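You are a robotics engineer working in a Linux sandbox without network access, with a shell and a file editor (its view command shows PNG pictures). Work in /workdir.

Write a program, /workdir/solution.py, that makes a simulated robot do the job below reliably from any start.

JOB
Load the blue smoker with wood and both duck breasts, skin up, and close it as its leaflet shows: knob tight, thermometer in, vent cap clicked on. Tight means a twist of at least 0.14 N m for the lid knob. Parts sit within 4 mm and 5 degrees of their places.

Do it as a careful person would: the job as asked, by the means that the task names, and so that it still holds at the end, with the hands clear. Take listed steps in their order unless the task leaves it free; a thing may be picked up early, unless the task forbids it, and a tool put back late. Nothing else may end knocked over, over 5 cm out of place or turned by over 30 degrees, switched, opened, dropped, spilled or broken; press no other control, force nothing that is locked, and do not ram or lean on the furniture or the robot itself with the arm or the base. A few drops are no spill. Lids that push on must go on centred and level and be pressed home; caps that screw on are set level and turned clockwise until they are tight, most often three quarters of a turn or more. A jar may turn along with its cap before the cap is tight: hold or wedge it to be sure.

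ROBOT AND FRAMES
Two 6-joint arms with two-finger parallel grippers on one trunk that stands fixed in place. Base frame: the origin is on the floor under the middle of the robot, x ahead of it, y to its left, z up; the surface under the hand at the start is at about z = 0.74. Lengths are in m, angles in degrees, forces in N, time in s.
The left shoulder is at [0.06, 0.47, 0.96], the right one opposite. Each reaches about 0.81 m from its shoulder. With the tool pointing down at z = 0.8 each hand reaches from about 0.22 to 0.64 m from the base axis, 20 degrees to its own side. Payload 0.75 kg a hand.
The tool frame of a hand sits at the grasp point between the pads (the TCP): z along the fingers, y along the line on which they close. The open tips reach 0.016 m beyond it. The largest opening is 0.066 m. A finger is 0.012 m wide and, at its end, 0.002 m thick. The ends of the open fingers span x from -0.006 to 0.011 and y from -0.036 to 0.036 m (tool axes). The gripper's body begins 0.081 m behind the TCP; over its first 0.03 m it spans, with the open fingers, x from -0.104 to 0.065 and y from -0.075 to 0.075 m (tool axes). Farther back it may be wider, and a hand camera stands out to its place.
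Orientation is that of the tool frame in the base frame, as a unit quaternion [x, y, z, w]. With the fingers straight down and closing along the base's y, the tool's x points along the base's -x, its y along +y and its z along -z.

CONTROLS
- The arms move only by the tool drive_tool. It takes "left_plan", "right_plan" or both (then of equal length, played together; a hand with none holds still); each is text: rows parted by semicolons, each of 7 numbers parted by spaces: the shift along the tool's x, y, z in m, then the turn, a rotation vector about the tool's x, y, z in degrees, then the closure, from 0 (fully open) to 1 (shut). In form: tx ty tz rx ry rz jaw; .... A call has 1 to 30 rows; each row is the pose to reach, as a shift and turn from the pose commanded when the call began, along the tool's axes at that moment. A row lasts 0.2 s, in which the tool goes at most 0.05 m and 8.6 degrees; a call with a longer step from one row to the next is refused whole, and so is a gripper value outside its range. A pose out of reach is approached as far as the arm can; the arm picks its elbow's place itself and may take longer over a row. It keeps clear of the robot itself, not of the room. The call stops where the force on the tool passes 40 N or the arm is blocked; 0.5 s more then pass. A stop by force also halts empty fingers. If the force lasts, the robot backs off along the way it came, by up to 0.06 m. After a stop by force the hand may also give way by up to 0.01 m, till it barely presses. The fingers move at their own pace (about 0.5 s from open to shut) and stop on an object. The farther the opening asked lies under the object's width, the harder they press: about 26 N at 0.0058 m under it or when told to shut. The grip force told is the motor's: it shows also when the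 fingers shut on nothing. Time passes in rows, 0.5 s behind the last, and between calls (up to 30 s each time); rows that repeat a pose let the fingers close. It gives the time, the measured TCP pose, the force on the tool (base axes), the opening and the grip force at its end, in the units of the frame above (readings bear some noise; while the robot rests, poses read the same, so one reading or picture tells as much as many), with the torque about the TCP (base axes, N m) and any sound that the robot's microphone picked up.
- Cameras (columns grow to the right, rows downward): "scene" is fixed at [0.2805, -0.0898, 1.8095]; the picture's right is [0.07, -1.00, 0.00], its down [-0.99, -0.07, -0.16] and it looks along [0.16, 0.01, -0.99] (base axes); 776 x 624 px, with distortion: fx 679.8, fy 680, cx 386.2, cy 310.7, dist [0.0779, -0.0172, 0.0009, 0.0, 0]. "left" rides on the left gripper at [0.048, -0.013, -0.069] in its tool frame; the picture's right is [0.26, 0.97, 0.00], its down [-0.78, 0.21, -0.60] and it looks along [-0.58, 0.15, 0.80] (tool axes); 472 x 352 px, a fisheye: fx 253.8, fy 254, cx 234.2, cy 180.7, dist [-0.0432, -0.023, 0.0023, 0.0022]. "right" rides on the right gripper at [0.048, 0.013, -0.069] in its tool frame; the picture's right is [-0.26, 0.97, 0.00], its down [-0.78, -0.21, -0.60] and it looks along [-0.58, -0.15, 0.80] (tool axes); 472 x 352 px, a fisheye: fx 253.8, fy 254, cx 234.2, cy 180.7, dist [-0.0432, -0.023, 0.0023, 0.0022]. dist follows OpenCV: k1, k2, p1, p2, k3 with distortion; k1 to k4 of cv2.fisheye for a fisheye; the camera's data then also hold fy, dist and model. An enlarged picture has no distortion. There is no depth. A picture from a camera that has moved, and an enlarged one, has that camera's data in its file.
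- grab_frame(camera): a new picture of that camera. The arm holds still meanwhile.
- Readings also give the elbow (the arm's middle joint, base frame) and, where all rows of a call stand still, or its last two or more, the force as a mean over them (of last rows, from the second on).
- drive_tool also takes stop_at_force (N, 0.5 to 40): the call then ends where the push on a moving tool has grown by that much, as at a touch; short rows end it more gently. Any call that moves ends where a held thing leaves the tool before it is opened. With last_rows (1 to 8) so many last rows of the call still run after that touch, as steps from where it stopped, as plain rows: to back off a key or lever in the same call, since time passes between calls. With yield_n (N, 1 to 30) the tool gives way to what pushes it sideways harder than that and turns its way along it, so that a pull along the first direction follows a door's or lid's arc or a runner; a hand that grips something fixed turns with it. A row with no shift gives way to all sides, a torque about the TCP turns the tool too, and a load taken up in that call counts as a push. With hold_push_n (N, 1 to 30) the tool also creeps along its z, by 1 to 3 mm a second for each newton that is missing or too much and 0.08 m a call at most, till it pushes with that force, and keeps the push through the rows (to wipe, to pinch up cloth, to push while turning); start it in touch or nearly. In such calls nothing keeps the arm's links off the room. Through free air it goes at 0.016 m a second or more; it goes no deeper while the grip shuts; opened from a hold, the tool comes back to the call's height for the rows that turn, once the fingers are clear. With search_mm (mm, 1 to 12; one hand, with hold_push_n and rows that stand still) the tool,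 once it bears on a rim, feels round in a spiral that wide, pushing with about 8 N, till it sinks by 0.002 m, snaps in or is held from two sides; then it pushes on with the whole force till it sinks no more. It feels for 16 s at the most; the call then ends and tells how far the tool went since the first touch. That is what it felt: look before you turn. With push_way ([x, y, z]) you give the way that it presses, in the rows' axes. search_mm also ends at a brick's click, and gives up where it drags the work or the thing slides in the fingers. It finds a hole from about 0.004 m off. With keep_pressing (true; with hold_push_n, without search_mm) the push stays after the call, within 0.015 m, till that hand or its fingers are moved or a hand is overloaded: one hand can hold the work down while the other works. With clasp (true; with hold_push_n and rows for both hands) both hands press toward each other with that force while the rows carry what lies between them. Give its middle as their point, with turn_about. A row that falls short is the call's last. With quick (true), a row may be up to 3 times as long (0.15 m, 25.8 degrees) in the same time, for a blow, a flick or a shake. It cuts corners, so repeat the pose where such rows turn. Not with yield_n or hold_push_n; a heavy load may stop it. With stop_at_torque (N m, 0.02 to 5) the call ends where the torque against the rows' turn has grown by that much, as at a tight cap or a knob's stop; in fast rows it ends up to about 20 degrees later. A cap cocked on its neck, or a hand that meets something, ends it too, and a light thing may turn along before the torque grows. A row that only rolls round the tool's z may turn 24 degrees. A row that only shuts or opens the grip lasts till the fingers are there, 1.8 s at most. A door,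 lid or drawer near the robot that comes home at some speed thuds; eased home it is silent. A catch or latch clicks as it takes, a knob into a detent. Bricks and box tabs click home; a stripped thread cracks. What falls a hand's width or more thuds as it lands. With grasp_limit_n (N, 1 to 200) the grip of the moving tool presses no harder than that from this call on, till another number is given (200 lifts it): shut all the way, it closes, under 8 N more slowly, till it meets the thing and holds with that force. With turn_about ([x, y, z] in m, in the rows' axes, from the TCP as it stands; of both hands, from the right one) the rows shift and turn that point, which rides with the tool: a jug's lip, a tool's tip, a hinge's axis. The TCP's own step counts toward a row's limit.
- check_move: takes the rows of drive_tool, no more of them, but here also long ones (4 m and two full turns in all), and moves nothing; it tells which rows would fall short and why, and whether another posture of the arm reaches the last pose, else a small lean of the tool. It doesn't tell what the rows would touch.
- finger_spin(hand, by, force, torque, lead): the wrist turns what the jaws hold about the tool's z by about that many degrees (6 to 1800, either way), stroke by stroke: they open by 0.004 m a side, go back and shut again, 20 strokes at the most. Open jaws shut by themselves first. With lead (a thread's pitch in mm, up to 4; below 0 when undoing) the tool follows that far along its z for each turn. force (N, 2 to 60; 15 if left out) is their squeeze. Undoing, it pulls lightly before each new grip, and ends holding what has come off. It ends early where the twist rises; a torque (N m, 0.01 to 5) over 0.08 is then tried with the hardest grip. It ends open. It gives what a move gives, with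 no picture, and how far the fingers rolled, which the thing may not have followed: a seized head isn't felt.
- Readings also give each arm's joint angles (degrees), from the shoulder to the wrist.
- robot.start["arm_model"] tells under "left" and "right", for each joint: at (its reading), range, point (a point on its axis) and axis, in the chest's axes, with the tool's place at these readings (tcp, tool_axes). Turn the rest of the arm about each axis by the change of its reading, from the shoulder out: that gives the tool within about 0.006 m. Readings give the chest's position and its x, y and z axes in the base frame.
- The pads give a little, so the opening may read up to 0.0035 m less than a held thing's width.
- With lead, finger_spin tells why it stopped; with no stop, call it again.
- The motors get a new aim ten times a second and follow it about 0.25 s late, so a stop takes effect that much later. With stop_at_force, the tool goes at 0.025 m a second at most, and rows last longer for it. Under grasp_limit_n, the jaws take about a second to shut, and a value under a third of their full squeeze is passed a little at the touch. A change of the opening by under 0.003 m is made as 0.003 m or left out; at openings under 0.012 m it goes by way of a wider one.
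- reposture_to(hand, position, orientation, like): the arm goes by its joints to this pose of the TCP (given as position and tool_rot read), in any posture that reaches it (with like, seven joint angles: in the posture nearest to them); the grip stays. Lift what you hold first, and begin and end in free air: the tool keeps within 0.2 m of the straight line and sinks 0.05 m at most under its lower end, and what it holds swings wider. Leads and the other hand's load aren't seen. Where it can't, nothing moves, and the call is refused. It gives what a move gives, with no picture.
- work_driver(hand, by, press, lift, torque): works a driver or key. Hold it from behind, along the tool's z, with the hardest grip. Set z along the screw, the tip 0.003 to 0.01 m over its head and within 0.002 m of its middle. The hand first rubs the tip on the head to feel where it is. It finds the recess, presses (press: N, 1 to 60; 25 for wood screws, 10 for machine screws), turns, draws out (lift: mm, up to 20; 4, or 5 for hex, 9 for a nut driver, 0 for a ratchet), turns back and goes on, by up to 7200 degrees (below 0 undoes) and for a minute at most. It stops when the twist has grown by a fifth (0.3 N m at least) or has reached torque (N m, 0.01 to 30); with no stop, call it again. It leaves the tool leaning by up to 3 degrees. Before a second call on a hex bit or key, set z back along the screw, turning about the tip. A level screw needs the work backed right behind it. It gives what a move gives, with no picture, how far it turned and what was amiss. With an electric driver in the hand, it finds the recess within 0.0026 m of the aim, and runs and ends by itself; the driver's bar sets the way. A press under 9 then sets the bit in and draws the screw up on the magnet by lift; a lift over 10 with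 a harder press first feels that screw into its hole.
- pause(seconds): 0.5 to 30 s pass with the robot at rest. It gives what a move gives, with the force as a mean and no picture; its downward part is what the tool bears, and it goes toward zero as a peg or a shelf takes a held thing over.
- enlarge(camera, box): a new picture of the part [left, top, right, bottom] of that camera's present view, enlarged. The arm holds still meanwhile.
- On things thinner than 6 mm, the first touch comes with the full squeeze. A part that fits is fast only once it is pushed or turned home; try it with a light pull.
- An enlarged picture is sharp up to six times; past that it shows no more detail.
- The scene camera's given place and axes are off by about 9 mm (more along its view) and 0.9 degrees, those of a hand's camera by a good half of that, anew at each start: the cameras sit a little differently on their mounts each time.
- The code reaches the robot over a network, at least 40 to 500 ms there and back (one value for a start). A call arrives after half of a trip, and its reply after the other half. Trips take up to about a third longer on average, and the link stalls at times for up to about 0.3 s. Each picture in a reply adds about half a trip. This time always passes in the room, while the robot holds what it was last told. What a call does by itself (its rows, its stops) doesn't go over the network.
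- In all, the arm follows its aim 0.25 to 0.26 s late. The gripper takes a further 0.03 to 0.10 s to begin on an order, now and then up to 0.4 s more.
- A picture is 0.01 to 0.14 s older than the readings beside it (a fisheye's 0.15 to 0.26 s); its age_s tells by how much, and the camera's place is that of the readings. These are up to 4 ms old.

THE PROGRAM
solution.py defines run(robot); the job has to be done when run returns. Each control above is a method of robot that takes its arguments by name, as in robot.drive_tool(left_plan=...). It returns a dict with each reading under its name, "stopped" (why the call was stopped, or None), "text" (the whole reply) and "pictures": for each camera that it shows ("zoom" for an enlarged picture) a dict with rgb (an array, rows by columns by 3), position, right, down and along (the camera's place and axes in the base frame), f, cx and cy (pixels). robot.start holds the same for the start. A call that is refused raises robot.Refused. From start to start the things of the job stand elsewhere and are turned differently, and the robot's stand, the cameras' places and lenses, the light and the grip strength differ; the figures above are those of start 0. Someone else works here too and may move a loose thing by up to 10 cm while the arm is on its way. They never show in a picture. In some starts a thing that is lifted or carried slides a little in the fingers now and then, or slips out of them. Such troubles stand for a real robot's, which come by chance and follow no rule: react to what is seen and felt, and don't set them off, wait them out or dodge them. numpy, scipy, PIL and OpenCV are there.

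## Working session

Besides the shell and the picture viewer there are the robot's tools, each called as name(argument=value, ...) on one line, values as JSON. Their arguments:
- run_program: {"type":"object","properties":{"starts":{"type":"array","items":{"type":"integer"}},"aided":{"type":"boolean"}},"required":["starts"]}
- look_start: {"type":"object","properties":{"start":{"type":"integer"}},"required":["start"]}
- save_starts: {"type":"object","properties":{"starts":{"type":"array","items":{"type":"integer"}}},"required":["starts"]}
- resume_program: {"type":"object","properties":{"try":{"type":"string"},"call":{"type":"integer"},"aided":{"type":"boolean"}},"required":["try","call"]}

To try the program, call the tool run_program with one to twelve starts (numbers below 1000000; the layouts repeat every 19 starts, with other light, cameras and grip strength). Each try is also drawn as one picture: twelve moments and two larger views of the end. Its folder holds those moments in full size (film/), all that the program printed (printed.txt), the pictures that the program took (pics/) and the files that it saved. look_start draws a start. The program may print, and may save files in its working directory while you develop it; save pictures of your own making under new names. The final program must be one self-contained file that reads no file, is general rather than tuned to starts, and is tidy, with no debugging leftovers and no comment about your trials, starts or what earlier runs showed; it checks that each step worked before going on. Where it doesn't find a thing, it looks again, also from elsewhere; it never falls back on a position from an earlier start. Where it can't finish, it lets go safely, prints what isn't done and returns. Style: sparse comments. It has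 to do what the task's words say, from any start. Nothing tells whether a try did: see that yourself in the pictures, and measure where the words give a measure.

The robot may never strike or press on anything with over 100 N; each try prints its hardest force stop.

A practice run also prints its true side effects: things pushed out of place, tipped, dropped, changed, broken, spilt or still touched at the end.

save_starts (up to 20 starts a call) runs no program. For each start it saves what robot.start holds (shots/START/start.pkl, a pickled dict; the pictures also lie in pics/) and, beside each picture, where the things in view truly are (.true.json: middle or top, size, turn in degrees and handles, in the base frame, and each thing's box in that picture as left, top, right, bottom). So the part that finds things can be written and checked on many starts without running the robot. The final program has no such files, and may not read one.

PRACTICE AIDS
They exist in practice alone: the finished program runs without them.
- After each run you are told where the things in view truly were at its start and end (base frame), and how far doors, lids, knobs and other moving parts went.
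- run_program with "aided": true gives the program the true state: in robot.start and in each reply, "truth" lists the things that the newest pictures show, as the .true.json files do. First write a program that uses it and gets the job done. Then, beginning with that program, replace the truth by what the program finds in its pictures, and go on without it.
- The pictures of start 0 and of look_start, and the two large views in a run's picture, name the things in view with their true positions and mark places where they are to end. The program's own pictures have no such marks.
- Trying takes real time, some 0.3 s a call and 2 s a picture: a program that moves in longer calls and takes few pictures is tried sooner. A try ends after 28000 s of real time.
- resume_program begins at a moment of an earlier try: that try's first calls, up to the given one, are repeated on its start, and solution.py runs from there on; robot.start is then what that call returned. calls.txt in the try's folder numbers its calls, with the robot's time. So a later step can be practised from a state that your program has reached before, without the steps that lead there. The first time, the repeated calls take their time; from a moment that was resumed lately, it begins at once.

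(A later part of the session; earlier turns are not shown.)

```bash
cd /workdir; cat src/f_world.py src/g_survey.py
```

```text
# ---------------------------------------------------------------- the things and how they are seen

MISTAKES = {"block": [flat(0, 0, 90, 0)], "grid": [flat(0, -12, 0, 0), flat(0, 12, 0, 0)]}


class Thing:
    """A thing whose pose is kept relative to what bears it: the table, another thing or an arm."""

    def __init__(self, belief, name):
        self.belief, self.name, self.sort = belief, name, name.split()[0]
        self.kind, self.parent, self.found = KINDS[self.sort], None, False
        belief.put(name, flat(400, 0, 0), [100] * 6)
        self.slot, self.origin, self.last, self.sighting = None, None, None, (np.nan, self.place())
        self.tries, self.misses, self.unseen, self.sought = 0, 0, False, False

    @property
    def blocks(self):
        return [self.name] + (self.parent.blocks if self.parent else [])

    def place(self):
        return self.parent.place() @ self.belief[self.name] if self.parent else self.belief[self.name]

    def known(self):
        return self.found and (not isinstance(self.parent, Thing) or self.parent.known())

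    def rides(self, other):
        return self is other or self.parent is other or (isinstance(self.parent, Thing) and self.parent.rides(other))

    def wanted(self):
        """The share of edges that confirms it: less if it was missed before and yet had not moved."""
        return max(0.2, self.kind.least - 0.15 - 0.08 * self.misses)

    def lose(self):
        self.last, self.found = self.place(), False

    def attach(self, parent, relative, sd):
        self.parent, self.found = parent, True
        self.belief.put(self.name, relative, sd)

    def rest(self, parent, z, shift, spin):
        """Takes the thing to stand level at a height in its new parent's frame."""
        T = inv(parent.place()) @ self.place() if parent else self.place()
        self.attach(parent, flat(*T[:2, 3], yaw_of(T), z), [shift, shift, 0.3, 0.2, 0.2, spin])


class World:
    def __init__(self, robot):
        self.robot, self.belief = robot, Belief()
        self.things = {name: Thing(self.belief, name) for name in (
            "lid", "pan", "stand", "thermometer", "cap", "guard", "grid", "board", "duck 1", "duck 2", "knob",
            "block 1", "block 2", "block 3")}
        self.belief.put("scene", np.eye(4), [8, 8, 12, 0.7, 0.7, 0.7])
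        self.arms = [Arm(robot, self.belief, name) for name in ("left", "right")]
        self.overview = Shot(robot.start["pictures"]["scene"])
        self.scene_mount = self.overview.T

    def known(self):
        return [thing for thing in self.things.values() if thing.known()]

    def scene_camera(self):
        error = self.belief["scene"]
        return pose(self.scene_mount[:3, 3] + error[:3, 3], error[:3, :3] @ self.scene_mount[:3, :3])

    def fit(self, shot, camera, blocks, subject, edges_at, size, slack=1.0, wanted=0.4):
        """Fits a subject's edges to a picture and takes the result in if enough of them match."""
        shot.T = start = camera()
        T, H = self.belief.slope(lambda: start @ inv(camera()) @ subject.place(), blocks + subject.blocks)
        ray = np.r_[T[:3, 3] - start[:3, 3], 0, 0, 0] * 0.3 / size
        spread = H @ self.belief.cov @ H.T + slack ** 2 * (np.diag([0.25] * 3 + [20 / size] * 3) ** 2 + np.outer(ray, ray))
        rounds = 4 if np.trace(spread[:3, :3]) > 30 or np.trace(spread[3:, 3:]) > 12 else 2
        step, information, share, count = fit_edges(shot, edges_at, T, spread, rounds)
        good = share > wanted and count > (12 if share > 0.5 else 16)
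        trace("  fit", subject.name, "ok" if good else "BAD", round(share, 2), count, step, "sd", np.sqrt(np.diag(spread))) if count or subject.name == self.focus else 0  # DEV
        if good:
            self.belief.absorb(H, spread, step, information)
            shot.T = camera()
        return share if good or (wanted > 1 and count > 12) else 0

    def around(self, thing, shot):
        """What may hide a thing in a picture; a hand's own load is masked instead."""
        return [(other.kind, other.place()) for other in self.known()
                if other is not thing and norm((other.place() - thing.place())[:3, 3]) < 330
                and not (shot.fisheye and isinstance(other.parent, Arm))]

    def fit_thing(self, shot, camera, blocks, thing, wanted=0.4):
        eye, others = camera()[:3, 3], self.around(thing, shot)
        return self.fit(shot, camera, blocks, thing, lambda T: visible_edges(thing.kind, T, eye, others),
                        thing.kind.size[:2].max(), 3 if thing.sort == "duck" else 1, wanted)

    def locate(self, shot, camera, blocks, thing, wanted=0.4, doubts=(0, 4)):
        """Fits a thing as well as can be, trying with more doubt and from the poses it is easily mistaken for."""
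        belief, loose = self.belief, isinstance(thing.parent, Arm)
        before = best = belief.save()
        most = 0
        scale = np.array([1, 0.25, 1, 0.3, 1.5, 0.3] if loose else [1, 1, 0, 0, 0, 1])
        for doubt in doubts:
            for mistake in [np.eye(4)] + MISTAKES.get(thing.sort, []) * (thing.parent is None):
                belief.restore(before)
                belief.value[thing.name] = belief[thing.name] @ mistake
                belief.blur(thing.name, doubt * scale)
                if doubt and not loose and len(blocks) > 1:
                    belief.blur(blocks[3], np.multiply(DRIFT, 2))
                share = self.fit_thing(shot, camera, blocks, thing, wanted)
                margin = 0.02 if not (doubt and most) else 0.15 if loose else 0.08
                if share > most + margin and (share > thing.kind.least + 0.05 or not (doubt and loose)):
                    most, best = share, belief.save()
            if most > (0.5 if loose and not doubt else 0.72):
                break
        belief.restore(best)
        shot.T = camera()
        return most

    def align(self, shot, camera, blocks, things):
        """Fits several things as one, which finds a camera's pose from far off."""
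        anchor, eye, parts = things[0], camera()[:3, 3], []
        for thing in things:
            into = inv(anchor.place()) @ thing.place()
            rows = visible_edges(thing.kind, thing.place(), eye, self.around(thing, shot))
            parts.append(np.c_[apply(into, rows[:, :3]), rows[:, 3:6] @ into[:3, :3].T, rows[:, 6:9] @ into[:3, :3].T,
                               rows[:, 9:]][::2])
        return self.fit(shot, camera, blocks, anchor, lambda T: np.vstack(parts), 300, 6, 0.3)

    def in_view(self, shot, thing):
        """The share of a thing's edges that a picture can show."""
        T, eye = thing.place(), shot.T[:3, 3]
        points = apply(T, visible_edges(thing.kind, T, eye, self.around(thing, shot))[:, :3])
        seen = sample(shot.free, np.r_[shot.project(points), [[0, 0]]][None], cv2.INTER_NEAREST).sum()
        return seen / max(1, len(visible_edges(thing.kind, T, eye, [])))

    def look(self, arm, *things):
        """Looks with a hand's camera at what it holds, at these things and at landmarks; returns the shares matched."""
        shot = Shot(self.robot.grab_frame(camera=arm.name)["pictures"][arm.name])
        blocks, shares = arm.blocks + [arm.mount], {}
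        trace("look", arm.name, "#%d" % mark(shot), "at", arm.place()[:3, 3], "q", arm.q); self.focus = things[0].name if things else None  # DEV
        if not arm.held and arm.width > OPEN - 3:
            self.fit(shot, arm.camera, blocks, arm, lambda T: finger_edges(arm.width), 200, 0.5, 0.6)
        shot.T = arm.camera()
        for finger in finger_solids(arm.width):
            shot.hide(arm.place(), finger, 1.2)
        if arm.held:
            shares[arm.held] = self.locate(shot, arm.camera, blocks, arm.held, 0.3, (0, 2, 5, 11))
            wired = arm.held.sort == "grid"
            for part in arm.held.kind.outlines if wired else arm.held.kind.solids:
                shot.hide(arm.held.place(), part, 1.2 if wired else 2)
        marks = [thing for thing in self.known() if not thing.rides(arm) and self.in_view(shot, thing) > 0.3]
        marks.sort(key=lambda thing: norm(thing.place()[:3, 3] - shot.T[:3, 3]) / thing.kind.size[:2].max() ** 0.5)
        _, H = self.belief.slope(arm.camera, blocks)
        if marks and np.trace((H @ self.belief.cov @ H.T)[3:, 3:]) > 3:
            self.align(shot, arm.camera, blocks, marks)
        for thing in [thing for thing in marks if thing not in things and thing.sort != "duck"][:3]:
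            self.fit_thing(shot, arm.camera, blocks, thing, 0.55)
        for thing in things:
            shares[thing] = self.locate(shot, arm.camera, blocks, thing, thing.wanted())
        keep(shot)  # DEV
        self.shot = shot
        return shares

    def hide_arms(self, shot):
        for arm in self.arms:
            _, points, _ = chain(arm.side, arm.q)
            for solid in hand_body(round(arm.width)).solids:
                shot.hide(arm.place(), solid, 10)
            for a, b in ((points[1], points[2]), (points[2], points[3])):
                shot.hide(np.eye(4), Solid(np.vstack([end + slab(40, 40, -40, 40).corners for end in (a, b)])), 10)

    def zoom(self, points, margin):
        """An enlarged scene picture around some points."""
        self.overview.T = self.scene_camera()
        pixels = self.overview.project(points)
        low, high = pixels.min(0) - margin * 0.65, pixels.max(0) + margin * 0.65
        grow = np.maximum(0, 110 - (high - low)) / 2
        low, high = np.clip([low - grow, high + grow], 0, self.overview.size)
        if (high - low).min() < 20:
            return None
        shot = Shot(self.robot.enlarge(camera="scene", box=[int(v) for v in (*low, *high)])["pictures"]["zoom"])
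        shot.T = self.scene_camera()
        self.hide_arms(shot)
        trace("zoom", "#%d" % mark(shot)); self.focus = None  # DEV
        return shot

    def look_from_above(self, *things):
        shot = self.zoom(np.vstack([apply(thing.place(), thing.kind.wire) for thing in things]), 25)
        shares = {thing: self.fit_thing(shot, self.scene_camera, ["scene"], thing, 0.5) if shot else 0 for thing in things}
        keep(shot)  # DEV
        return shares

    def layout(self, *without):
        """The bodies around, with their poses, but for some things and what they bear."""
        return [(PLATFORM, np.eye(4))] + [(thing.kind, thing.place()) for thing in self.known()
                                          if not any(thing.rides(other) for other in without)]


def clearance(body, T, layout, far=30):
    return min([far] + [body.gap(T, other, U, far) for other, U in layout])


# ---------------------------------------------------------------- finding the things

# Mean and spread of a colour, as tones less those of the table, and what any other colour counts.
COLOURS = {"wood": ((0, 0, 0), (0.4, 0.12, 0.045), 0.05), "blue": ((-0.17, 0.65, 0.05), (0.4, 0.25, 0.12), 0.02),
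           "steel": ((0.2, 0.25, 0.01), (0.3, 0.1, 0.06), 0.05), "black": ((-0.25, 0.25, 0), (0.25, 0.12, 0.06), 0.05),
           "rubber": ((-0.95, 0.28, 0), (0.3, 0.15, 0.08), 0.05), "red": ((0, -0.35, -0.35), (0.3, 0.22, 0.15), 0.05),
           "skin": ((0.22, 0.08, 0.045), (0.25, 0.11, 0.075), 0.15), "cherry": ((0.17, 0, 0.01), (0.11, 0.1, 0.05), 0.35),
           "pale": ((0.18, 0.05, 0.04), (0.4, 0.3, 0.055), 0.05)}


def patch(x, y, z, a, b):
    return np.array([[x + i * a, y + k * b, z] for i in (-1, 0, 1) for k in (-1, 0, 1)])


AROUND = "wood", np.array([34 * rz(a)[:, 0] for a in range(0, 360, 30)])
PATCHES = {
    "pan": [("blue", patch(0, 0, 60, 52, 87))],
    "lid": [("blue", patch(0, 0, 40, 55, 45)), ("rubber", patch(0, GROMMET, 46, 2, 2))],
    "guard": [("steel", patch(0, 0, 27, 42, 78))], "grid": [("wood", patch(0, 0, 2, 45, 78))],
    "block": [("pale", patch(0, 0, 13, 6, 5)), ("cherry", patch(0, 0, 17, 8, 7)), AROUND],
    "duck": [("skin", patch(0, 0, 24, 30, 8))],
    "knob": [("black", patch(0, 0, 22, 7, 7)), AROUND], "cap": [("red", patch(0, 0, 10, 4, 4))],
    "thermometer": [("steel", patch(0, 0, 48, 7, 7))], "stand": [("wood", patch(6, 0, 40, 1, 16))],
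    "board": [("steel", np.vstack([patch(0, 0, 8, 6, 24), patch(0, 0, 8, 134, 27)]))],
}
ROUND = "knob", "cap", "thermometer"
SYMMETRY = {"lid": 360, "stand": 360} | dict.fromkeys(ROUND, 1)
TIPPED = {"block": [ry(90), rx(90)], "cap": [ry(90), ry(180)], "knob": [ry(61), ry(90), ry(180)],
          "thermometer": [ry(68), ry(90), ry(180)]}
ON_STAND = {"thermometer": flat(-18, 0, 0, 6), "cap": flat(22, 0, 0, 40)}
ORIGIN, CELLS, PITCH = np.array([50, -720]), (400, 680), 2


class TopView:
    """A picture redrawn from above on a level plane."""

    def __init__(self, shot, z):
        self.eye, self.z = shot.T[:3, 3], z
        x, y = np.indices(CELLS) * PITCH + ORIGIN[:, None, None]
        pixels = shot.project(np.dstack([x, y, np.full(CELLS, z)]))
        self.free = sample(shot.free, pixels, cv2.INTER_NEAREST) > 0
        self.tones = sample(shot.tones, pixels)
        table = self.free & (abs(x - 375) < 145) & (abs(y + 100) < 330) & (self.tones[..., 1] < -0.12)
        self.tones -= np.median(self.tones[table], 0) if table.any() else 0

    def likeness(self, colour):
        mean, spread, least = COLOURS[colour]
        tones = self.tones - mean
        if colour == "cherry":
            tones[..., 0] -= cv2.resize(median_filter(self.tones[::4, ::4, 0], 9), CELLS[::-1])
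        return (least + (1 - least) * np.exp(-0.5 * ((tones / spread) ** 2).sum(2)) * self.free).astype("f4")

    def edge_maps(self):
        """The strength of edges for eight directions of their normal."""
        gx, gy = np.gradient(self.tones, axis=(0, 1))
        sizes = [norm(gx * np.cos(a) + gy * np.sin(a), axis=2) for a in np.arange(8) * np.pi / 8]
        sizes = [np.maximum(0, sizes[k] - 0.7 * sizes[(k + 4) % 8]) for k in range(8)]
        return [np.where(self.free, cv2.GaussianBlur(cv2.dilate(size / (size + 0.03), np.ones((2, 2))), (0, 0), 0.8),
                         0.2).astype("f4") for size in sizes]

    def cells(self, points):
        points = self.eye + (points - self.eye) * (self.z - self.eye[2]) / (points[:, 2:] - self.eye[2])
        return (points[:, :2] - ORIGIN) / PITCH


def search(shot, sort, z, patches, rest=np.eye(3), area=None):
    """The scores and poses at which a picture looks most like a thing resting at height z, within an area."""
    kind, found = KINDS[sort], []
    view = TopView(shot, z + 0.6 * kind.size[2])
    edges, colours = view.edge_maps(), [view.likeness(colour) for colour, _ in patches]
    half = int(np.clip((view.eye[2] - z) / 16, 20, 60))
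    period = 360 if abs(rest[2, 2]) < 0.9 and sort in ROUND else SYMMETRY.get(sort, 180)
    yaws = np.arange(0, period, np.clip(800 // kind.size[:2].max(), 4, 10))
    tile = np.dstack(np.indices((2 * half, 2 * half))) * PITCH

    def mean_at(maps, cells, weights):
        total = np.zeros((2 * half, 2 * half), "f4")
        for image, (i, k), weight in zip(maps, np.rint(cells).astype(int) - half, weights):
            if 0 <= i <= CELLS[0] - 2 * half and 0 <= k <= CELLS[1] - 2 * half:
                total += weight * image[i:i + 2 * half, k:k + 2 * half]
        return total / (np.sum(weights) + 1e-9)

    for x, y in itertools.product(np.arange(190, 700, 2 * half * PITCH), np.arange(-560, 500, 2 * half * PITCH)):
        places = tile + [x, y]
        for yaw in yaws:
            T = kind.lying(rz(yaw) @ rest, *places[half, half], z)
            score = (places[..., 0] < 720) * (area(places, yaw) if area else 1.0)
            for image, (_, points) in zip(colours, patches):
                score = score * mean_at([image] * len(points), view.cells(apply(T, points)), [1] * len(points))
            if score.max() < 0.15:
                continue
            rows = visible_edges(kind, T, view.eye, [])
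            points = apply(T, rows[:, :3])
            cells = view.cells(points)
            tangent = view.cells(points + rows[:, 3:6] @ T[:3, :3].T) - cells
            bins = (np.rint(np.arctan2(tangent[:, 1], tangent[:, 0]) * 8 / np.pi).astype(int) + 4) % 8
            score = np.sqrt(score) * mean_at([edges[k] for k in bins], cells, rows[:, 12])
            for _ in range(4):
                i, k = np.unravel_index(score.argmax(), score.shape)
                found.append((score[i, k], places[i, k], yaw))
                score[max(0, i - 8):i + 9, max(0, k - 8):k + 9] = 0
    best = []
    for score, place, yaw in sorted(found, key=lambda item: -item[0])[:600]:
        if score > 0.15 and all(norm(place - other) > 0.6 * kind.size[:2].min() for _, other, _ in best):
            best.append((score, place, yaw))
    return [(score, kind.lying(rz(yaw) @ rest, *place, z)) for score, place, yaw in best[:4]]


def leaning(kind, T, layout):
    """The pose in which a flat thing let down at T comes to rest on the bodies under it."""
    steps = [np.arange(1.5 - size / 2, size / 2, 3) for size in kind.size[:2]]
    points = apply(T, [(x, y, 0) for x, y in itertools.product(*steps)])
    cloud = np.c_[points[:, :2] - T[:2, 3], heights(points, layout)]
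    planes = Solid(np.r_[cloud, np.zeros((1, 3))]).planes
    plane = max(planes[planes[:, 2] > 0.01], key=lambda plane: plane[3] / plane[2])
    tilt = unit(np.cross(EZ, plane[:3])) * np.degrees(np.arccos(plane[2]))
    return pose([*T[:2, 3], -plane[3] / plane[2]], turn(tilt) @ T[:3, :3])


class Survey(World):
    """Keeps track of what stands where on the table."""

    def __init__(self, robot):
        super().__init__(robot)
        self.left_end, self.room, self.tones = -np.inf, None, None
        for name, T in ON_STAND.items():
            self.things[name].attach(self.things["stand"], T, [1, 1, 0.3, 0.5, 0.5, 2])

    def rise(self, arm, z=905):
        for _ in range(4):
            with suppress(Stopped):
                if arm.place()[2, 3] < z - 8:
                    arm.go(arm.over(arm.place(), z), 20)

    def park_arms(self):
        for arm in self.arms:
            if not arm.parked:
                self.rise(arm)
                arm.jump(pose([50, arm.side * 200, 1030], rz(-arm.side * 90) @ DOWN))
                arm.parked = True

    def suppose(self, thing, T, camera, blocks, firm):
        """Puts a thing where a camera seems to show it, as unsure as that camera's pose."""
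        relative = inv(camera()) @ T

        def seen():
            eye, there = camera()[:3, 3], camera() @ relative
            position = eye + (there[:3, 3] - eye) * (T[2, 3] - eye[2]) / (there[2, 3] - eye[2])
            return pose(position, rz(yaw_of(there @ inv(T))) @ T[:3, :3])

        shift, spin = 3 + thing.kind.size.max() / 40, 2 + 250 / thing.kind.size.max()
        rise, tilt = (4, 7) if not firm else (0.7, 2) if is_tipped(T) else (0.3, 0.1)
        thing.parent, thing.found = None, True
        self.belief.derive(thing.name, seen, blocks, [shift, shift, rise, tilt, tilt, spin])

    def trail(self, thing, z, reach):
        """Where a lost thing can be: where it was, or within reach where the table has changed since it was seen."""
        tones, then = thing.sighting
        still = norm(cv2.GaussianBlur(self.tones - tones, (0, 0), 1.5), axis=2) < 0.06
        still = cv2.erode(still.astype("u1"), np.ones((int(thing.kind.size[:2].min() * 0.64) | 1,) * 2))

        def area(places, _):
            pixels = self.overview.project(np.dstack([places, np.full(places.shape[:2], z + thing.kind.size[2] / 2)]))
            way = norm(places - thing.last[:2, 3], axis=2)
            changed = sample(still, pixels, cv2.INTER_NEAREST) == 0
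            return (way < 15) | (norm(places - then[:2, 3], axis=2) < 15) | ((way < reach) & changed)

        return area

    def searches(self, thing):
        """Where and how to search for a thing, in order: the height, colours, ways of resting and area."""
        sort, last, board = thing.sort, thing.last, self.things["board"]
        riders = [other for other in self.things.values() if other.parent is thing and other.found]
        plain, upright = PATCHES[sort][:sort not in ("pan", "grid")], [np.eye(3)]
        full = PATCHES[sort] + [(colour, apply(self.belief[other.name], points))
                                for other in riders for colour, points in PATCHES[other.sort]]

        def on_board(places, yaw):
            local = (places - board.place()[:2, 3]) @ board.place()[:2, :2]
            return (abs(local) < [100, 12]).all(2) & (abs(wrap(yaw - yaw_of(board.place()), 180)) < 12)

        if sort == "duck" and board.known() and last is None:
            yield TABLE + board.kind.size[2], full, upright, on_board
        if last is not None:
            z = thing.kind.lowest(last)
            yield z, plain, upright + TIPPED.get(sort, []), self.trail(thing, z, 140)
        z = TABLE + (thing.slot[3] if thing.slot else 0)
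        area = None if last is None else self.trail(thing, z, np.inf)
        yield z, plain if riders and sort != "stand" else full, upright, area
        if last is not None and sort in TIPPED:
            yield z, plain, TIPPED[sort], area

    def candidates(self, thing, shot, z, patches, rests, area):
        """The likely poses of a thing with their scores, the likeliest first."""
        free, usual = shot.free.copy(), -90 if thing.last is None else yaw_of(thing.last)
        for other in self.known():
            if other.sort == thing.sort or not (area or (other.sort, thing.sort) == ("board", "duck")):
                for solid in other.kind.solids:
                    shot.hide(other.place(), solid, 0)
        places = [place for rest in rests for place in search(shot, thing.sort, z, patches, rest, area)]
        places.sort(key=lambda place: -place[0])
        shot.free = free
        trace("FIND", thing.name, area and area.__name__, [(round(float(s), 2), T[:2, 3], round(tilt_of(T))) for s, T in places[:6]])  # DEV
        return [(score, T if is_tipped(T) or (thing.sort in SYMMETRY and not thing.slot)
                 else flat(*T[:2, 3], wrap(yaw_of(T) - usual, 180) + usual, T[2, 3])) for score, T in places[:9]]

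    def restings(self, thing, T, eye):
        """The poses that a thing appearing at T may have, each with its bearer, if seated, and whether it lies flat."""
        kind, layout = thing.kind, self.layout(thing)
        sight = apply(T, kind.middle) - eye

        def at(z):
            return pose(T[:3, 3] + sight * (z - kind.lowest(T)) / sight[2], T[:3, :3])

        if thing.slot:
            return [(T, None, True)]
        seats = [(self.things[name], flat(0, y, 0, z)) for sort, name, y, z in SLOTS if sort == thing.sort]
        seats += [(self.things["stand"], seat) for sort, seat in ON_STAND.items() if sort == thing.sort]
        seats = [(bearer, bearer.place() @ seat) for bearer, seat in seats if bearer.known() and not is_tipped(T)]
        seated = [(at(U[2, 3]), bearer, True) for bearer, U in seats if norm((at(U[2, 3]) - U)[:2, 3]) < 10]
        z = kind.lowest(T)
        for _ in range(2):
            z = heights(apply(at(z), [kind.middle]), layout)[0]
        firm = np.ptp(heights(apply(at(z), kind.middle + 0.8 * (kind.wire - kind.middle)), layout)) < 2
        if thing.last is None:
            return [(at(z) if firm else T, None, True)]
        poses = [at(z)]
        if not firm and not is_tipped(T) and thing.sort not in ROUND:
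            poses += [U for U in (at(TABLE), leaning(kind, at(z / 2 + TABLE / 2 + 5), layout)) if not is_tipped(U)]
        return seated + [(U, None, firm) for U in poses]

    def find_in(self, thing, shot, camera, blocks):
        """Searches a picture for a thing and checks the likely places, on enlarged pictures if it is the scene's."""
        before, parent, best = self.belief.save(), thing.parent, None
        most, sure = 0, False
        for how in list(self.searches(thing)):
            shot.T = camera()
            for score, T in [] if sure else self.candidates(thing, shot, *how):
                if sure and norm((T - best[1])[:2, 3]) > 45:
                    continue
                close = shot if shot.fisheye else self.zoom(apply(T, thing.kind.wire), 30)
                for U, bearer, firm in self.restings(thing, T, camera()[:3, 3]) if close else []:
                    self.suppose(thing, U, camera, blocks, firm)
                    share = self.locate(close, camera, blocks, thing, 0.4, doubts=(0,))
                    share += 0.1 * (tilt_of(U) > 150) + 0.06 * bool(bearer) - 0.04 * (not firm)
                    trace("   as", round(tilt_of(U)), U[:3, 3], bearer and bearer.name, firm, round(share, 2), "->", thing.place()[:3, 3], round(tilt_of(thing.place())))  # DEV
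                    if share > thing.kind.least and share + score / 2 > most:
                        most, best = share + score / 2, (self.belief.save(), U, bearer)
                        sure = share > thing.kind.least + 0.12
                    self.belief.restore(before)
                    thing.parent, thing.found = parent, False
                keep(close)  # DEV
        if best:
            saved, U, bearer = best
            self.belief.restore(saved)
            thing.parent, thing.found, thing.sought, thing.misses = None, True, False, 0
            thing.sighting = self.tones, thing.place()
            if bearer:
                thing.rest(bearer, (inv(bearer.place()) @ U)[2, 3], 1.5, 1.5)
            audit(self, thing, None)  # DEV
        return thing.found

    def scan(self, thing):
        """Searches for a thing with the hands' cameras, beginning near where it last was."""
        last = (400, 0) if thing.last is None else thing.last[:2, 3]
        views = [np.array([x, y]) for x in (300, 470) for y in (-400, -200, 0, 200, 380)]
        for x, y in sorted(views, key=lambda view: norm(view + [60, 0] - last)):
            arm = self.arms[0 if y > 0 else 1]
            T = pose([x, y, 980], ry(8) @ DOWN)
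            if arm.joints_for(T) is not None:
                if not arm.parked and not self.arms[arm.side > 0].parked:
                    self.park_arms()
                arm.jump(T)
                arm.open()
                self.look(arm)
                found = self.find_in(thing, self.shot, arm.camera, arm.blocks + [arm.mount])
                self.park_arms()
                if found:
                    return True
        return False

    def survey(self):
        """Checks the things on the table against a new scene picture and finds those that have gone."""
        self.park_arms()
        shot = self.overview = Shot(self.robot.grab_frame(camera="scene")["pictures"]["scene"])
        shot.T = self.scene_camera()
        self.hide_arms(shot)
        self.tones = np.where(shot.free[..., None], shot.tones, np.nan)
        trace("SURVEY #%d" % mark(shot)); self.focus = None  # DEV
        for thing in self.things.values():
            if not thing.found and thing.last is not None:
                self.find_in(thing, shot, self.scene_camera, ["scene"])
        standing = [thing for thing in self.things.values() if not thing.parent]
        riding = [thing for thing in self.things.values() if thing.parent and not thing.slot and thing.sort != "pan"]
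        for things in (standing, riding):
            for thing in things:
                if thing.found and self.in_view(shot, thing) > 0.5:
                    if (self.fit_thing(shot, self.scene_camera, ["scene"], thing, 2) > 0.55
                            or self.look_from_above(thing)[thing]):
                        thing.sighting = self.tones, thing.place()
                    else:
                        thing.lose()
            for thing in [thing for thing in things
                          if not thing.found and not self.find_in(thing, shot, self.scene_camera, ["scene"])]:
                if not thing.sought and not self.scan(thing):
                    thing.sought = thing.last is not None and thing.sort not in ("pan", "lid")  # it may be covered
                    if not thing.sought:
                        raise Trouble(f"the {thing.sort} is nowhere to be seen")
        shot.T = self.scene_camera()
        keep(shot)  # DEV
        self.map_table(shot)

    def map_table(self, shot):
        """Notes how far each point of the table in view is from things that are no part of the job."""
        view = TopView(shot, TABLE)
        for thing in self.known():
            shot.hide(thing.place(), Solid(thing.kind.wire), 12)
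            self.left_end = max(self.left_end, apply(thing.place(), thing.kind.wire)[:, 1].max())
        x, y = np.indices(CELLS) * PITCH + ORIGIN[:, None, None]
        unknown = (cv2.erode(TopView(shot, TABLE).free.astype("u1"), np.ones((5, 5))) > 0) & (x > 240) & (x < 640)
        sharp = norm(np.dstack(np.gradient(view.tones, axis=(0, 1))), axis=2) > 0.04
        odd = (view.likeness("wood") < 0.15) & ((view.tones[..., 0] > 0.05) | (view.tones[..., 2] < -0.1))
        odd = (odd | sharp) & unknown & (y < self.left_end - 35)
        _, clusters = cv2.connectedComponents(cv2.dilate(odd.astype("u1"), np.ones((13, 13))))
        bare = np.ones(CELLS, "u1")
        for k in np.nonzero(np.bincount(clusters[odd]) > 150)[0]:
            cv2.fillConvexPoly(bare, cv2.convexHull(np.argwhere(odd & (clusters == k))[:, ::-1].astype("i4")), 0)
        self.room = np.where(view.free, cv2.distanceTransform(bare, cv2.DIST_L2, 3) * PITCH, 20)

    def room_at(self, points):
        i, k = np.clip((points[:, :2] - ORIGIN) // PITCH, 0, np.subtract(CELLS, 1)).astype(int).T
        return self.room[i, k].min()

    def is_bare(self, points):
        return self.room_at(points) > 40 and points[:, 1].max() < self.left_end - 35
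```

```bash
cd /workdir; cat src/c_models.py src/d_belief.py
```

```text
# ---------------------------------------------------------------- shapes of the things
# A thing's frame is at the middle of its foot. An edge row holds a point, its tangent, the way
# inward, the change of tone expected on going inward (or zeros) and a weight.

WOOD, BLUE, STEEL, BLACK = (0, -0.26, 0), (-0.15, 0.44, 0.06), (0, 0, 0), (-0.45, 0, 0)
WHITE, RED, SKIN, WIRE = (0.15, -0.03, 0), (-0.1, -0.74, -0.5), (0.05, -0.25, -0.05), (0.3, 0, 0)
ANY, DARKER, LIGHTER = (0, 0, 0), (-1, 0, 0), (1, 0, 0)


def edge_rows(points, tangents, inward, cue, weight):
    parts = (tangents, inward, cue)
    return np.c_[points, np.hstack([np.broadcast_to(p, points.shape) for p in parts]), np.full(len(points), weight)]


def line(a, b, inward, cue=ANY, weight=1.0, count=20):
    return edge_rows(np.linspace(a, b, count), unit(np.subtract(b, a)), inward, cue, weight)


def ring(centre, radius, cue, weight=1.0, count=24):
    out = np.array([rz(a)[:, 0] for a in np.arange(count) * 360 / count])
    return edge_rows(centre + radius * out, np.cross(EZ, out), -out, cue, weight)


class Outline:
    """The rim, and the sharp edges inside it, of a convex shape as seen from a point."""

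    def __init__(self, corners, tone, count, weight=1.0, creases=0.0):
        hull = ConvexHull(corners)
        self.corners, self.tone, self.count, self.weight, self.creases = corners, tone, count, weight, creases
        self.middle, self.planes = hull.points[hull.vertices].mean(0), hull.equations
        self.ends, self.faces, cosine = creases_of(hull)
        self.sharp = cosine < 0.5

    def edges(self, eye):
        front = self.planes[:, :3] @ eye + self.planes[:, 3] > 0
        one, other = front[self.faces[0]], front[self.faces[1]]
        rim = one != other
        use = rim | (one & other & self.sharp & (self.creases > 0))
        a, b, rim = self.ends[0][use], self.ends[1][use], rim[use]
        if not len(a):
            return np.zeros((0, 13))
        length = norm(unit(a - eye) - unit(b - eye), axis=1)
        total = np.cumsum(length)
        at = (np.arange(self.count) + 0.5) / self.count * total[-1]
        k = np.searchsorted(total, at)
        points = b[k] + (a[k] - b[k]) * ((total[k] - at) / length[k])[:, None]
        rows = edge_rows(points, unit(b[k] - a[k]), unit(self.middle - points), ANY, self.weight)
        rows[rim[k], 9:12] = np.nan
        rows[~rim[k], 12] *= self.creases
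        return rows


def lathe(profile, y=0):
    return np.array([rz(a) @ [r, 0, z] + y * EY for a in range(0, 360, 9) for r, z in profile])


def stack(levels, corner=0.0):
    """Corners of rounded rectangles given as half length, half width and height."""
    return np.array([np.r_[np.sign(rz(a)[:2, 0]) * [x - corner, y - corner], z] + corner * rz(a)[:, 0]
                     for a in np.add.outer([0, 90, 180, 270], [1, 45, 89]).ravel() for x, y, z in levels])


def breast(profile, power=2.7):
    t = np.radians(np.arange(0, 360, 7.5))
    x, y = (np.sign(v) * abs(v) ** (2 / power) for v in (np.cos(t), np.sin(t)))
    return np.vstack([np.c_[x * a, y * b, np.full(len(t), z)] for a, b, z in profile])


class Kind(Body):
    def __init__(self, size, tone, solids, outlines, marks=(), least=0.55):
        super().__init__(solids)
        self.size, self.tone, self.outlines = np.array(size, float), tone, outlines
        self.marks = np.vstack([np.zeros((0, 13)), *marks])
        self.least = least  # the share of its edges that a true match shows


def grid_wires():
    thin, thick = (lathe([(r, -1), (r, 1)])[::3] for r in (0.95, 1.5))
    wires = [Outline((thin * [1, 1, 56])[:, [2, 0, 1]] + [0, 12.07 * k, 2.6], WIRE, 8, 0.3) for k in range(-7, 8) if k]
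    for half, far, order in ((54, 97, [2, 0, 1]), (88, 61.9, [0, 2, 1])):
        wires += [Outline((thick * [1, 1, half])[:, order] + np.array([s * far, 1.6, 0])[order], WIRE, 36)
                  for s in (-1, 1)]
    return wires


PAN_WALLS = [part for s in (-1, 1) for part in (box((s * 65, s * 68), (-103, 103), (0, 62)),
                                                box((-68, 68), (s * 100, s * 103), (0, 62)),
                                                box((s * 60, s * 65), (-81, 81), (42, 46.5)))]
RIBS = Body([box((s * 24.5, s * 26.5), (-80, 80), (3, 7)) for s in (-1, 1)])
COLLAR, GROMMET = -70.1, 83.3
BLOCK = np.array([[s * x * k, s * y * k, z] for x, y in ((15.95, 12.45), (-14.4, 14)) for s in (-1, 1)
                  for k, z in ((0.98, 0.1), (1, 16.8))])
LID_PARTS = [slab(63, 98, 0, 7), slab(67, 102, 7, 39.5), drum(3, 40, 52), drum(8, 40, 52, COLLAR),
             drum(8, 40, 48, GROMMET)]


def lid_kind(*foot):
    return Kind((136, 206, 52), BLUE, LID_PARTS,
                [Outline(stack([*foot, (68, 103, 37.5), (66, 101, 40)], 5.5), BLUE, 140),
                 Outline(lathe([(8, 40), (8, 47), (7, 48)], GROMMET), BLACK, 24),
                 Outline(lathe([(8, 40), (8, 52)], COLLAR), STEEL, 20, 0.6),
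                 Outline(lathe([(3, 40), (3, 52)]), STEEL, 12, 0.6)],
                [ring([0, COLLAR, 52], 5.3, DARKER, 0.6, 16)])


CLOSED = lid_kind((66.9, 101.9, -52.4), (68, 103, -48.4))  # on the pan, the two have one outline
KINDS = {
    "pan": Kind((136, 206, 62), BLUE, PAN_WALLS + [slab(66, 101, 0, 3)],
                [Outline(stack([(66.9, 101.9, 2.6), (68, 103, 6.6), (68, 103, 61.2)], 5), BLUE, 160)]),
    "lid": lid_kind((68, 103, 7.2)),
    "guard": Kind((112, 188, 37), STEEL,
                  [slab(55, 93, 0, 26.5), slab(6, 50, 26, 37), box((-56, 56), (91, 94), (26, 30.5)),
                   box((-56, 56), (-94, -91), (26, 30.5))],
                  [Outline(stack([(56, 94, 26.8), (56, 94, 30)]), STEEL, 120),
                   Outline(stack([(6, 50, 26.5), (6, 50, 35), (4, 48, 37)]), STEEL, 40, 0.7)]),
    "grid": Kind((127, 197, 30), STEEL, [slab(62, 97, 0, 1), slab(20, 1.5, 2, 30)],
                 grid_wires() + [Outline(stack([(19.8, 1.3, 3), (19.8, 1.3, 29.3)]), WOOD, 30, 0.7, 1)], least=0.45),
    "block": Kind((32, 28, 17), WOOD, [Solid(BLOCK)], [Outline(BLOCK, WOOD, 72, creases=1)], least=0.6),
    "duck": Kind((112, 50, 26), SKIN, [Solid(breast([(55, 24, 0), (55, 24, 14), (35, 13, 25)])[::3])],
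                 [Outline(breast([(52.6, 22.2, 0), (55.6, 25.2, 6), (55.6, 25.2, 11), (53.2, 22.8, 18.6),
                                  (39.6, 16.2, 24.5)]), SKIN, 80)], least=0.45),
    "knob": Kind((36, 36, 28), BLACK, [drum(17.5, 14, 27.5), drum(10, 0, 14)],
                 [Outline(lathe([(15, 14.1), (16.9, 15.1), (17.7, 17), (17.7, 25), (16.8, 27), (15, 27.8)]), BLACK, 60),
                  Outline(lathe([(10, 0), (10, 14)]), BLACK, 24, 0.7)]),
    "cap": Kind((24, 24, 17), RED, [drum(12, 0, 17)],
                [Outline(lathe([(11.9, 0), (11.9, 15.3), (11.4, 16.4), (10.3, 16.9)]), RED, 50)],
                [ring([0, 0, -0.2], 8.3, DARKER, count=24)]),
    "thermometer": Kind((36, 36, 53), STEEL, [drum(18, 40, 52.4), drum(2, 0, 40)],
                        [Outline(lathe([(18, 40), (18, 52.4)]), STEEL, 30, 0.4),
                         Outline(lathe([(2, 0), (2, 34)]), STEEL, 24, 0.6)],
                        [ring([0, 0, 52.4], 17.8, LIGHTER, count=48), ring([0, 0, 52.8], 1.7, DARKER, count=10)]),
    "stand": Kind((80, 44, 40), WOOD, [slab(40, 22, 0, 40)],
                  [Outline(stack([(40, 22, 0), (40, 22, 40)]), WOOD, 110, creases=1)]),
    "board": Kind((280, 66, 8), WHITE, [slab(140, 33, 0, 8)],
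                  [Outline(stack([(140, 33, 0.5), (140, 33, 7.5)], 2), WHITE, 140)]),
}

# The leaflet's steps: the sort of part, what bears it, and its place along and above that.
SLOTS = [("block", "pan", 56, 3.3), ("block", "pan", 0, 3.3), ("block", "pan", -56, 3.3), ("guard", "pan", 0, 3.3),
         ("grid", "pan", 0, 46.5), ("duck", "pan", 46.6, 49.5), ("duck", "pan", -46.6, 49.5), ("lid", "pan", 0, 55),
         ("knob", "lid", 0, 44), ("cap", "lid", COLLAR, 41.5), ("thermometer", "lid", GROMMET, 14)]

TIP = np.array([2.7, 0, 16])
HAND_BODY = [box((-25, 38), (-75, 75), (-108, -81)), box((-104, -30), (-23, 23), (-140, -92)),
             box((-30, 32), (-32, 32), (-215, -100)), box((38, 68), (-27, 27), (-92, -65))]
HOUSING = Body(HAND_BODY)
PLATFORM = Body([box((100, 182), (-560, 560), (TABLE, 835))])


def finger_solids(width):
    """The two fingers, each as a blade and a knuckle, in the tool frame."""
    blade = [(-2.1, 0, 16), (7.5, 0, 16), (-2.1, 2.2, 16), (7.5, 2.2, 16),
             (-26, 6, -50), (21, 6, -50), (-26, 30, -50), (21, 30, -50)]
    knuckle = [(x, y, z) for x, z in ((18, -35), (30, -47), (28, -60), (20, -81), (-22, -81), (-27, -50))
               for y in (6, 26 if z > -55 else 38)]
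    return [Solid((np.array(part) + width / 2 * EY) * [1, s, 1]) for part in (blade, knuckle) for s in (-1, 1)]


@lru_cache(None)
def hand_body(width):
    return Body(finger_solids(width) + HAND_BODY)


def finger_edges(width):
    rows = []
    for s in (-1, 1):
        y, out = s * (width / 2 + 0.12), s * EY
        inner, outer = np.array([-0.36, s * 0.1, -1]), np.array([0.2, s * 0.43, -1])
        rows += [line([-1, y, 16.1], [5, y, 16.1], out - EZ, DARKER, count=8),
                 line([-2.1, y, 16] + 3 * inner, [-2.1, y, 16] + 50 * inner, out, DARKER, count=24),
                 line([7.5, y + s * 2.15, 16] + 2 * outer, [7.5, y + s * 2.15, 16] + 30 * outer, -EX, DARKER)]
    return np.vstack(rows)


def visible_edges(kind, T, eye, others):
    """The edges of a thing at T that the eye can see; others lists (kind, pose) of the things around."""
    local = apply(inv(T), eye)
    parts = [outline.edges(local) for outline in kind.outlines]
    tones = np.vstack([np.tile(o.tone, (len(p), 1)) for o, p in zip(kind.outlines, parts)] + [kind.marks[:, :3]])
    rows = np.vstack(parts + [kind.marks])
    behind, nearest = np.tile(np.array(WOOD), (len(rows), 1)), np.full(len(rows), np.inf)
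    clear = np.ones(len(rows), bool)
    for other, place in [(kind, T)] + others:
        into = inv(place) @ T
        start, points = apply(into, local), apply(into, rows[:, :3])
        slack = 3 / norm(points - start, axis=1)
        for solid in other.solids:
            t = solid.crossing(start, points, -0.8 if place is T else 0.3)
            clear &= t > 1 - slack
            behind[t < nearest], nearest = other.tone, np.minimum(t, nearest)
    contrast = tones - behind
    rim = np.isnan(rows[:, 9])
    rows[rim, 9:12] = (unit(contrast) * (norm(contrast, axis=1, keepdims=True) > 0.2))[rim]
    return rows[clear]


# ---------------------------------------------------------------- arm geometry

UPPER, BEND, FORE, HAND = 305.85, 11.227, 300.0, 199.7


def chain(side, q):
    """The tool's pose, and a point on and the direction of each joint's axis."""
    waist = rz(q[0])
    forearm = waist @ ry(q[1] + q[2])
    rolled = forearm @ rz(q[3])
    tool = rolled @ ry(q[4]) @ rz(q[5])
    shoulder = np.array([60, 470 * side, 960.0])
    elbow = shoulder + UPPER * (waist @ ry(q[1] + BEND))[:, 2]
    wrist = elbow + FORE * forearm[:, 2]
    return (pose(wrist + HAND * tool[:, 2], tool), np.array([shoulder, shoulder, elbow, wrist, wrist, wrist]),
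            np.array([EZ, waist[:, 1], waist[:, 1], forearm[:, 2], rolled[:, 1], tool[:, 2]]))


def fk(side, q):
    return chain(side, q)[0]


def jacobian(side, q):
    T, points, axes = chain(side, q)
    return np.r_[np.radians(np.cross(axes, T[:3, 3] - points).T), axes.T]


def ik(side, T):
    w = T[:3, 3] - HAND * T[:3, 2] - [60, 470 * side, 960]
    cosine = (w @ w - UPPER ** 2 - FORE ** 2) / (2 * UPPER * FORE)
    if abs(cosine) >= 1:
        return None
    bend = np.arccos(cosine)
    upper = np.arctan2(np.hypot(w[0], w[1]), w[2]) - np.arctan2(FORE * np.sin(bend), UPPER + FORE * cosine)
    waist, upper, bend = np.degrees([np.arctan2(w[1], w[0]), upper, bend])
    M = (rz(waist) @ ry(upper + bend)).T @ T[:3, :3]
    wrist = [np.arctan2(M[1, 2], M[0, 2]), np.arccos(np.clip(M[2, 2], -1, 1)), np.arctan2(M[2, 1], -M[2, 0])]
    return np.r_[waist, upper - BEND, bend + BEND, np.degrees(wrist)]


def joint_loads(side, q):
    """How much of the arm's weight each joint bears, about 1 at full stretch."""
    outward = fk(side, q)[:3, 2] @ rz(q[0])[:, 0]
    upper, fore = np.sin(np.radians([q[1] + BEND, q[1] + q[2]]))
    return np.array([0, 0.6 * upper + 0.4 * fore + 0.1 * outward, fore + 0.25 * outward, 0, outward, 0])


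# ---------------------------------------------------------------- estimation

class Belief:
    """An extended Kalman filter over named vectors and poses."""

    def __init__(self):
        self.value, self.slots, self.cov = {}, {}, np.zeros((0, 0))

    def __getitem__(self, name):
        return self.value[name]

    def save(self):
        return dict(self.value), self.cov.copy()

    def restore(self, saved):
        self.value, self.cov = dict(saved[0]), saved[1].copy()

    def moved(self, name, step):
        value = self.value[name]
        return nudge(value, step) if value.ndim == 2 else value + step

    def put(self, name, value, sd):
        """Sets a block afresh, independent of all others."""
        if name not in self.slots:
            self.slots[name] = np.arange(len(sd)) + len(self.cov)
            self.cov = np.pad(self.cov, (0, len(sd)))
        slot = self.slots[name]
        self.value[name] = value
        self.cov[slot], self.cov[:, slot] = 0, 0
        self.cov[slot, slot] = np.square(sd)

    def blur(self, name, sd):
        self.cov[self.slots[name], self.slots[name]] += np.square(sd)

    def fade(self, name, keep, sd):
        slot = self.slots[name]
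        self.value[name] = self.value[name] * keep
        self.cov[slot] *= keep
        self.cov[:, slot] *= keep
        self.blur(name, np.sqrt(1 - keep ** 2) * np.array(sd))

    def slope(self, function, names):
        """A pose that depends on the named blocks, and its derivative."""
        T, H = function(), np.zeros((6, len(self.cov)))
        for name in set(names):
            saved = self.value[name]
            for column, step in zip(self.slots[name], np.eye(len(self.slots[name])) * 1e-3):
                self.value[name] = self.moved(name, step)
                H[:, column] = between(T, function()) * 1e3
                self.value[name] = saved
        return T, H

    def derive(self, name, function, names, sd):
        """Replaces a pose by a function of the present state."""
        T, H = self.slope(function, names)
        slot, cross = self.slots[name], H @ self.cov
        self.cov[slot], self.cov[:, slot] = cross, cross.T
        self.cov[np.ix_(slot, slot)] = cross @ H.T + np.diag(np.square(sd))
        self.value[name] = T

    def absorb(self, H, spread, step, information):
        """Takes in a step that was fitted with spread as its prior."""
        gain = self.cov @ H.T
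        change = gain @ np.linalg.solve(spread, step)
        self.cov = self.cov - gain @ np.linalg.solve(information @ spread + np.eye(len(step)), information) @ gain.T
        self.cov = (self.cov + self.cov.T) / 2
        self.value = {name: self.moved(name, change[slot]) for name, slot in self.slots.items()}

    def measure(self, H, miss, sd):
        spread = H @ self.cov @ H.T + np.diag(np.square(sd))
        self.absorb(H, spread, miss, np.eye(len(miss)) * 1e6)
```

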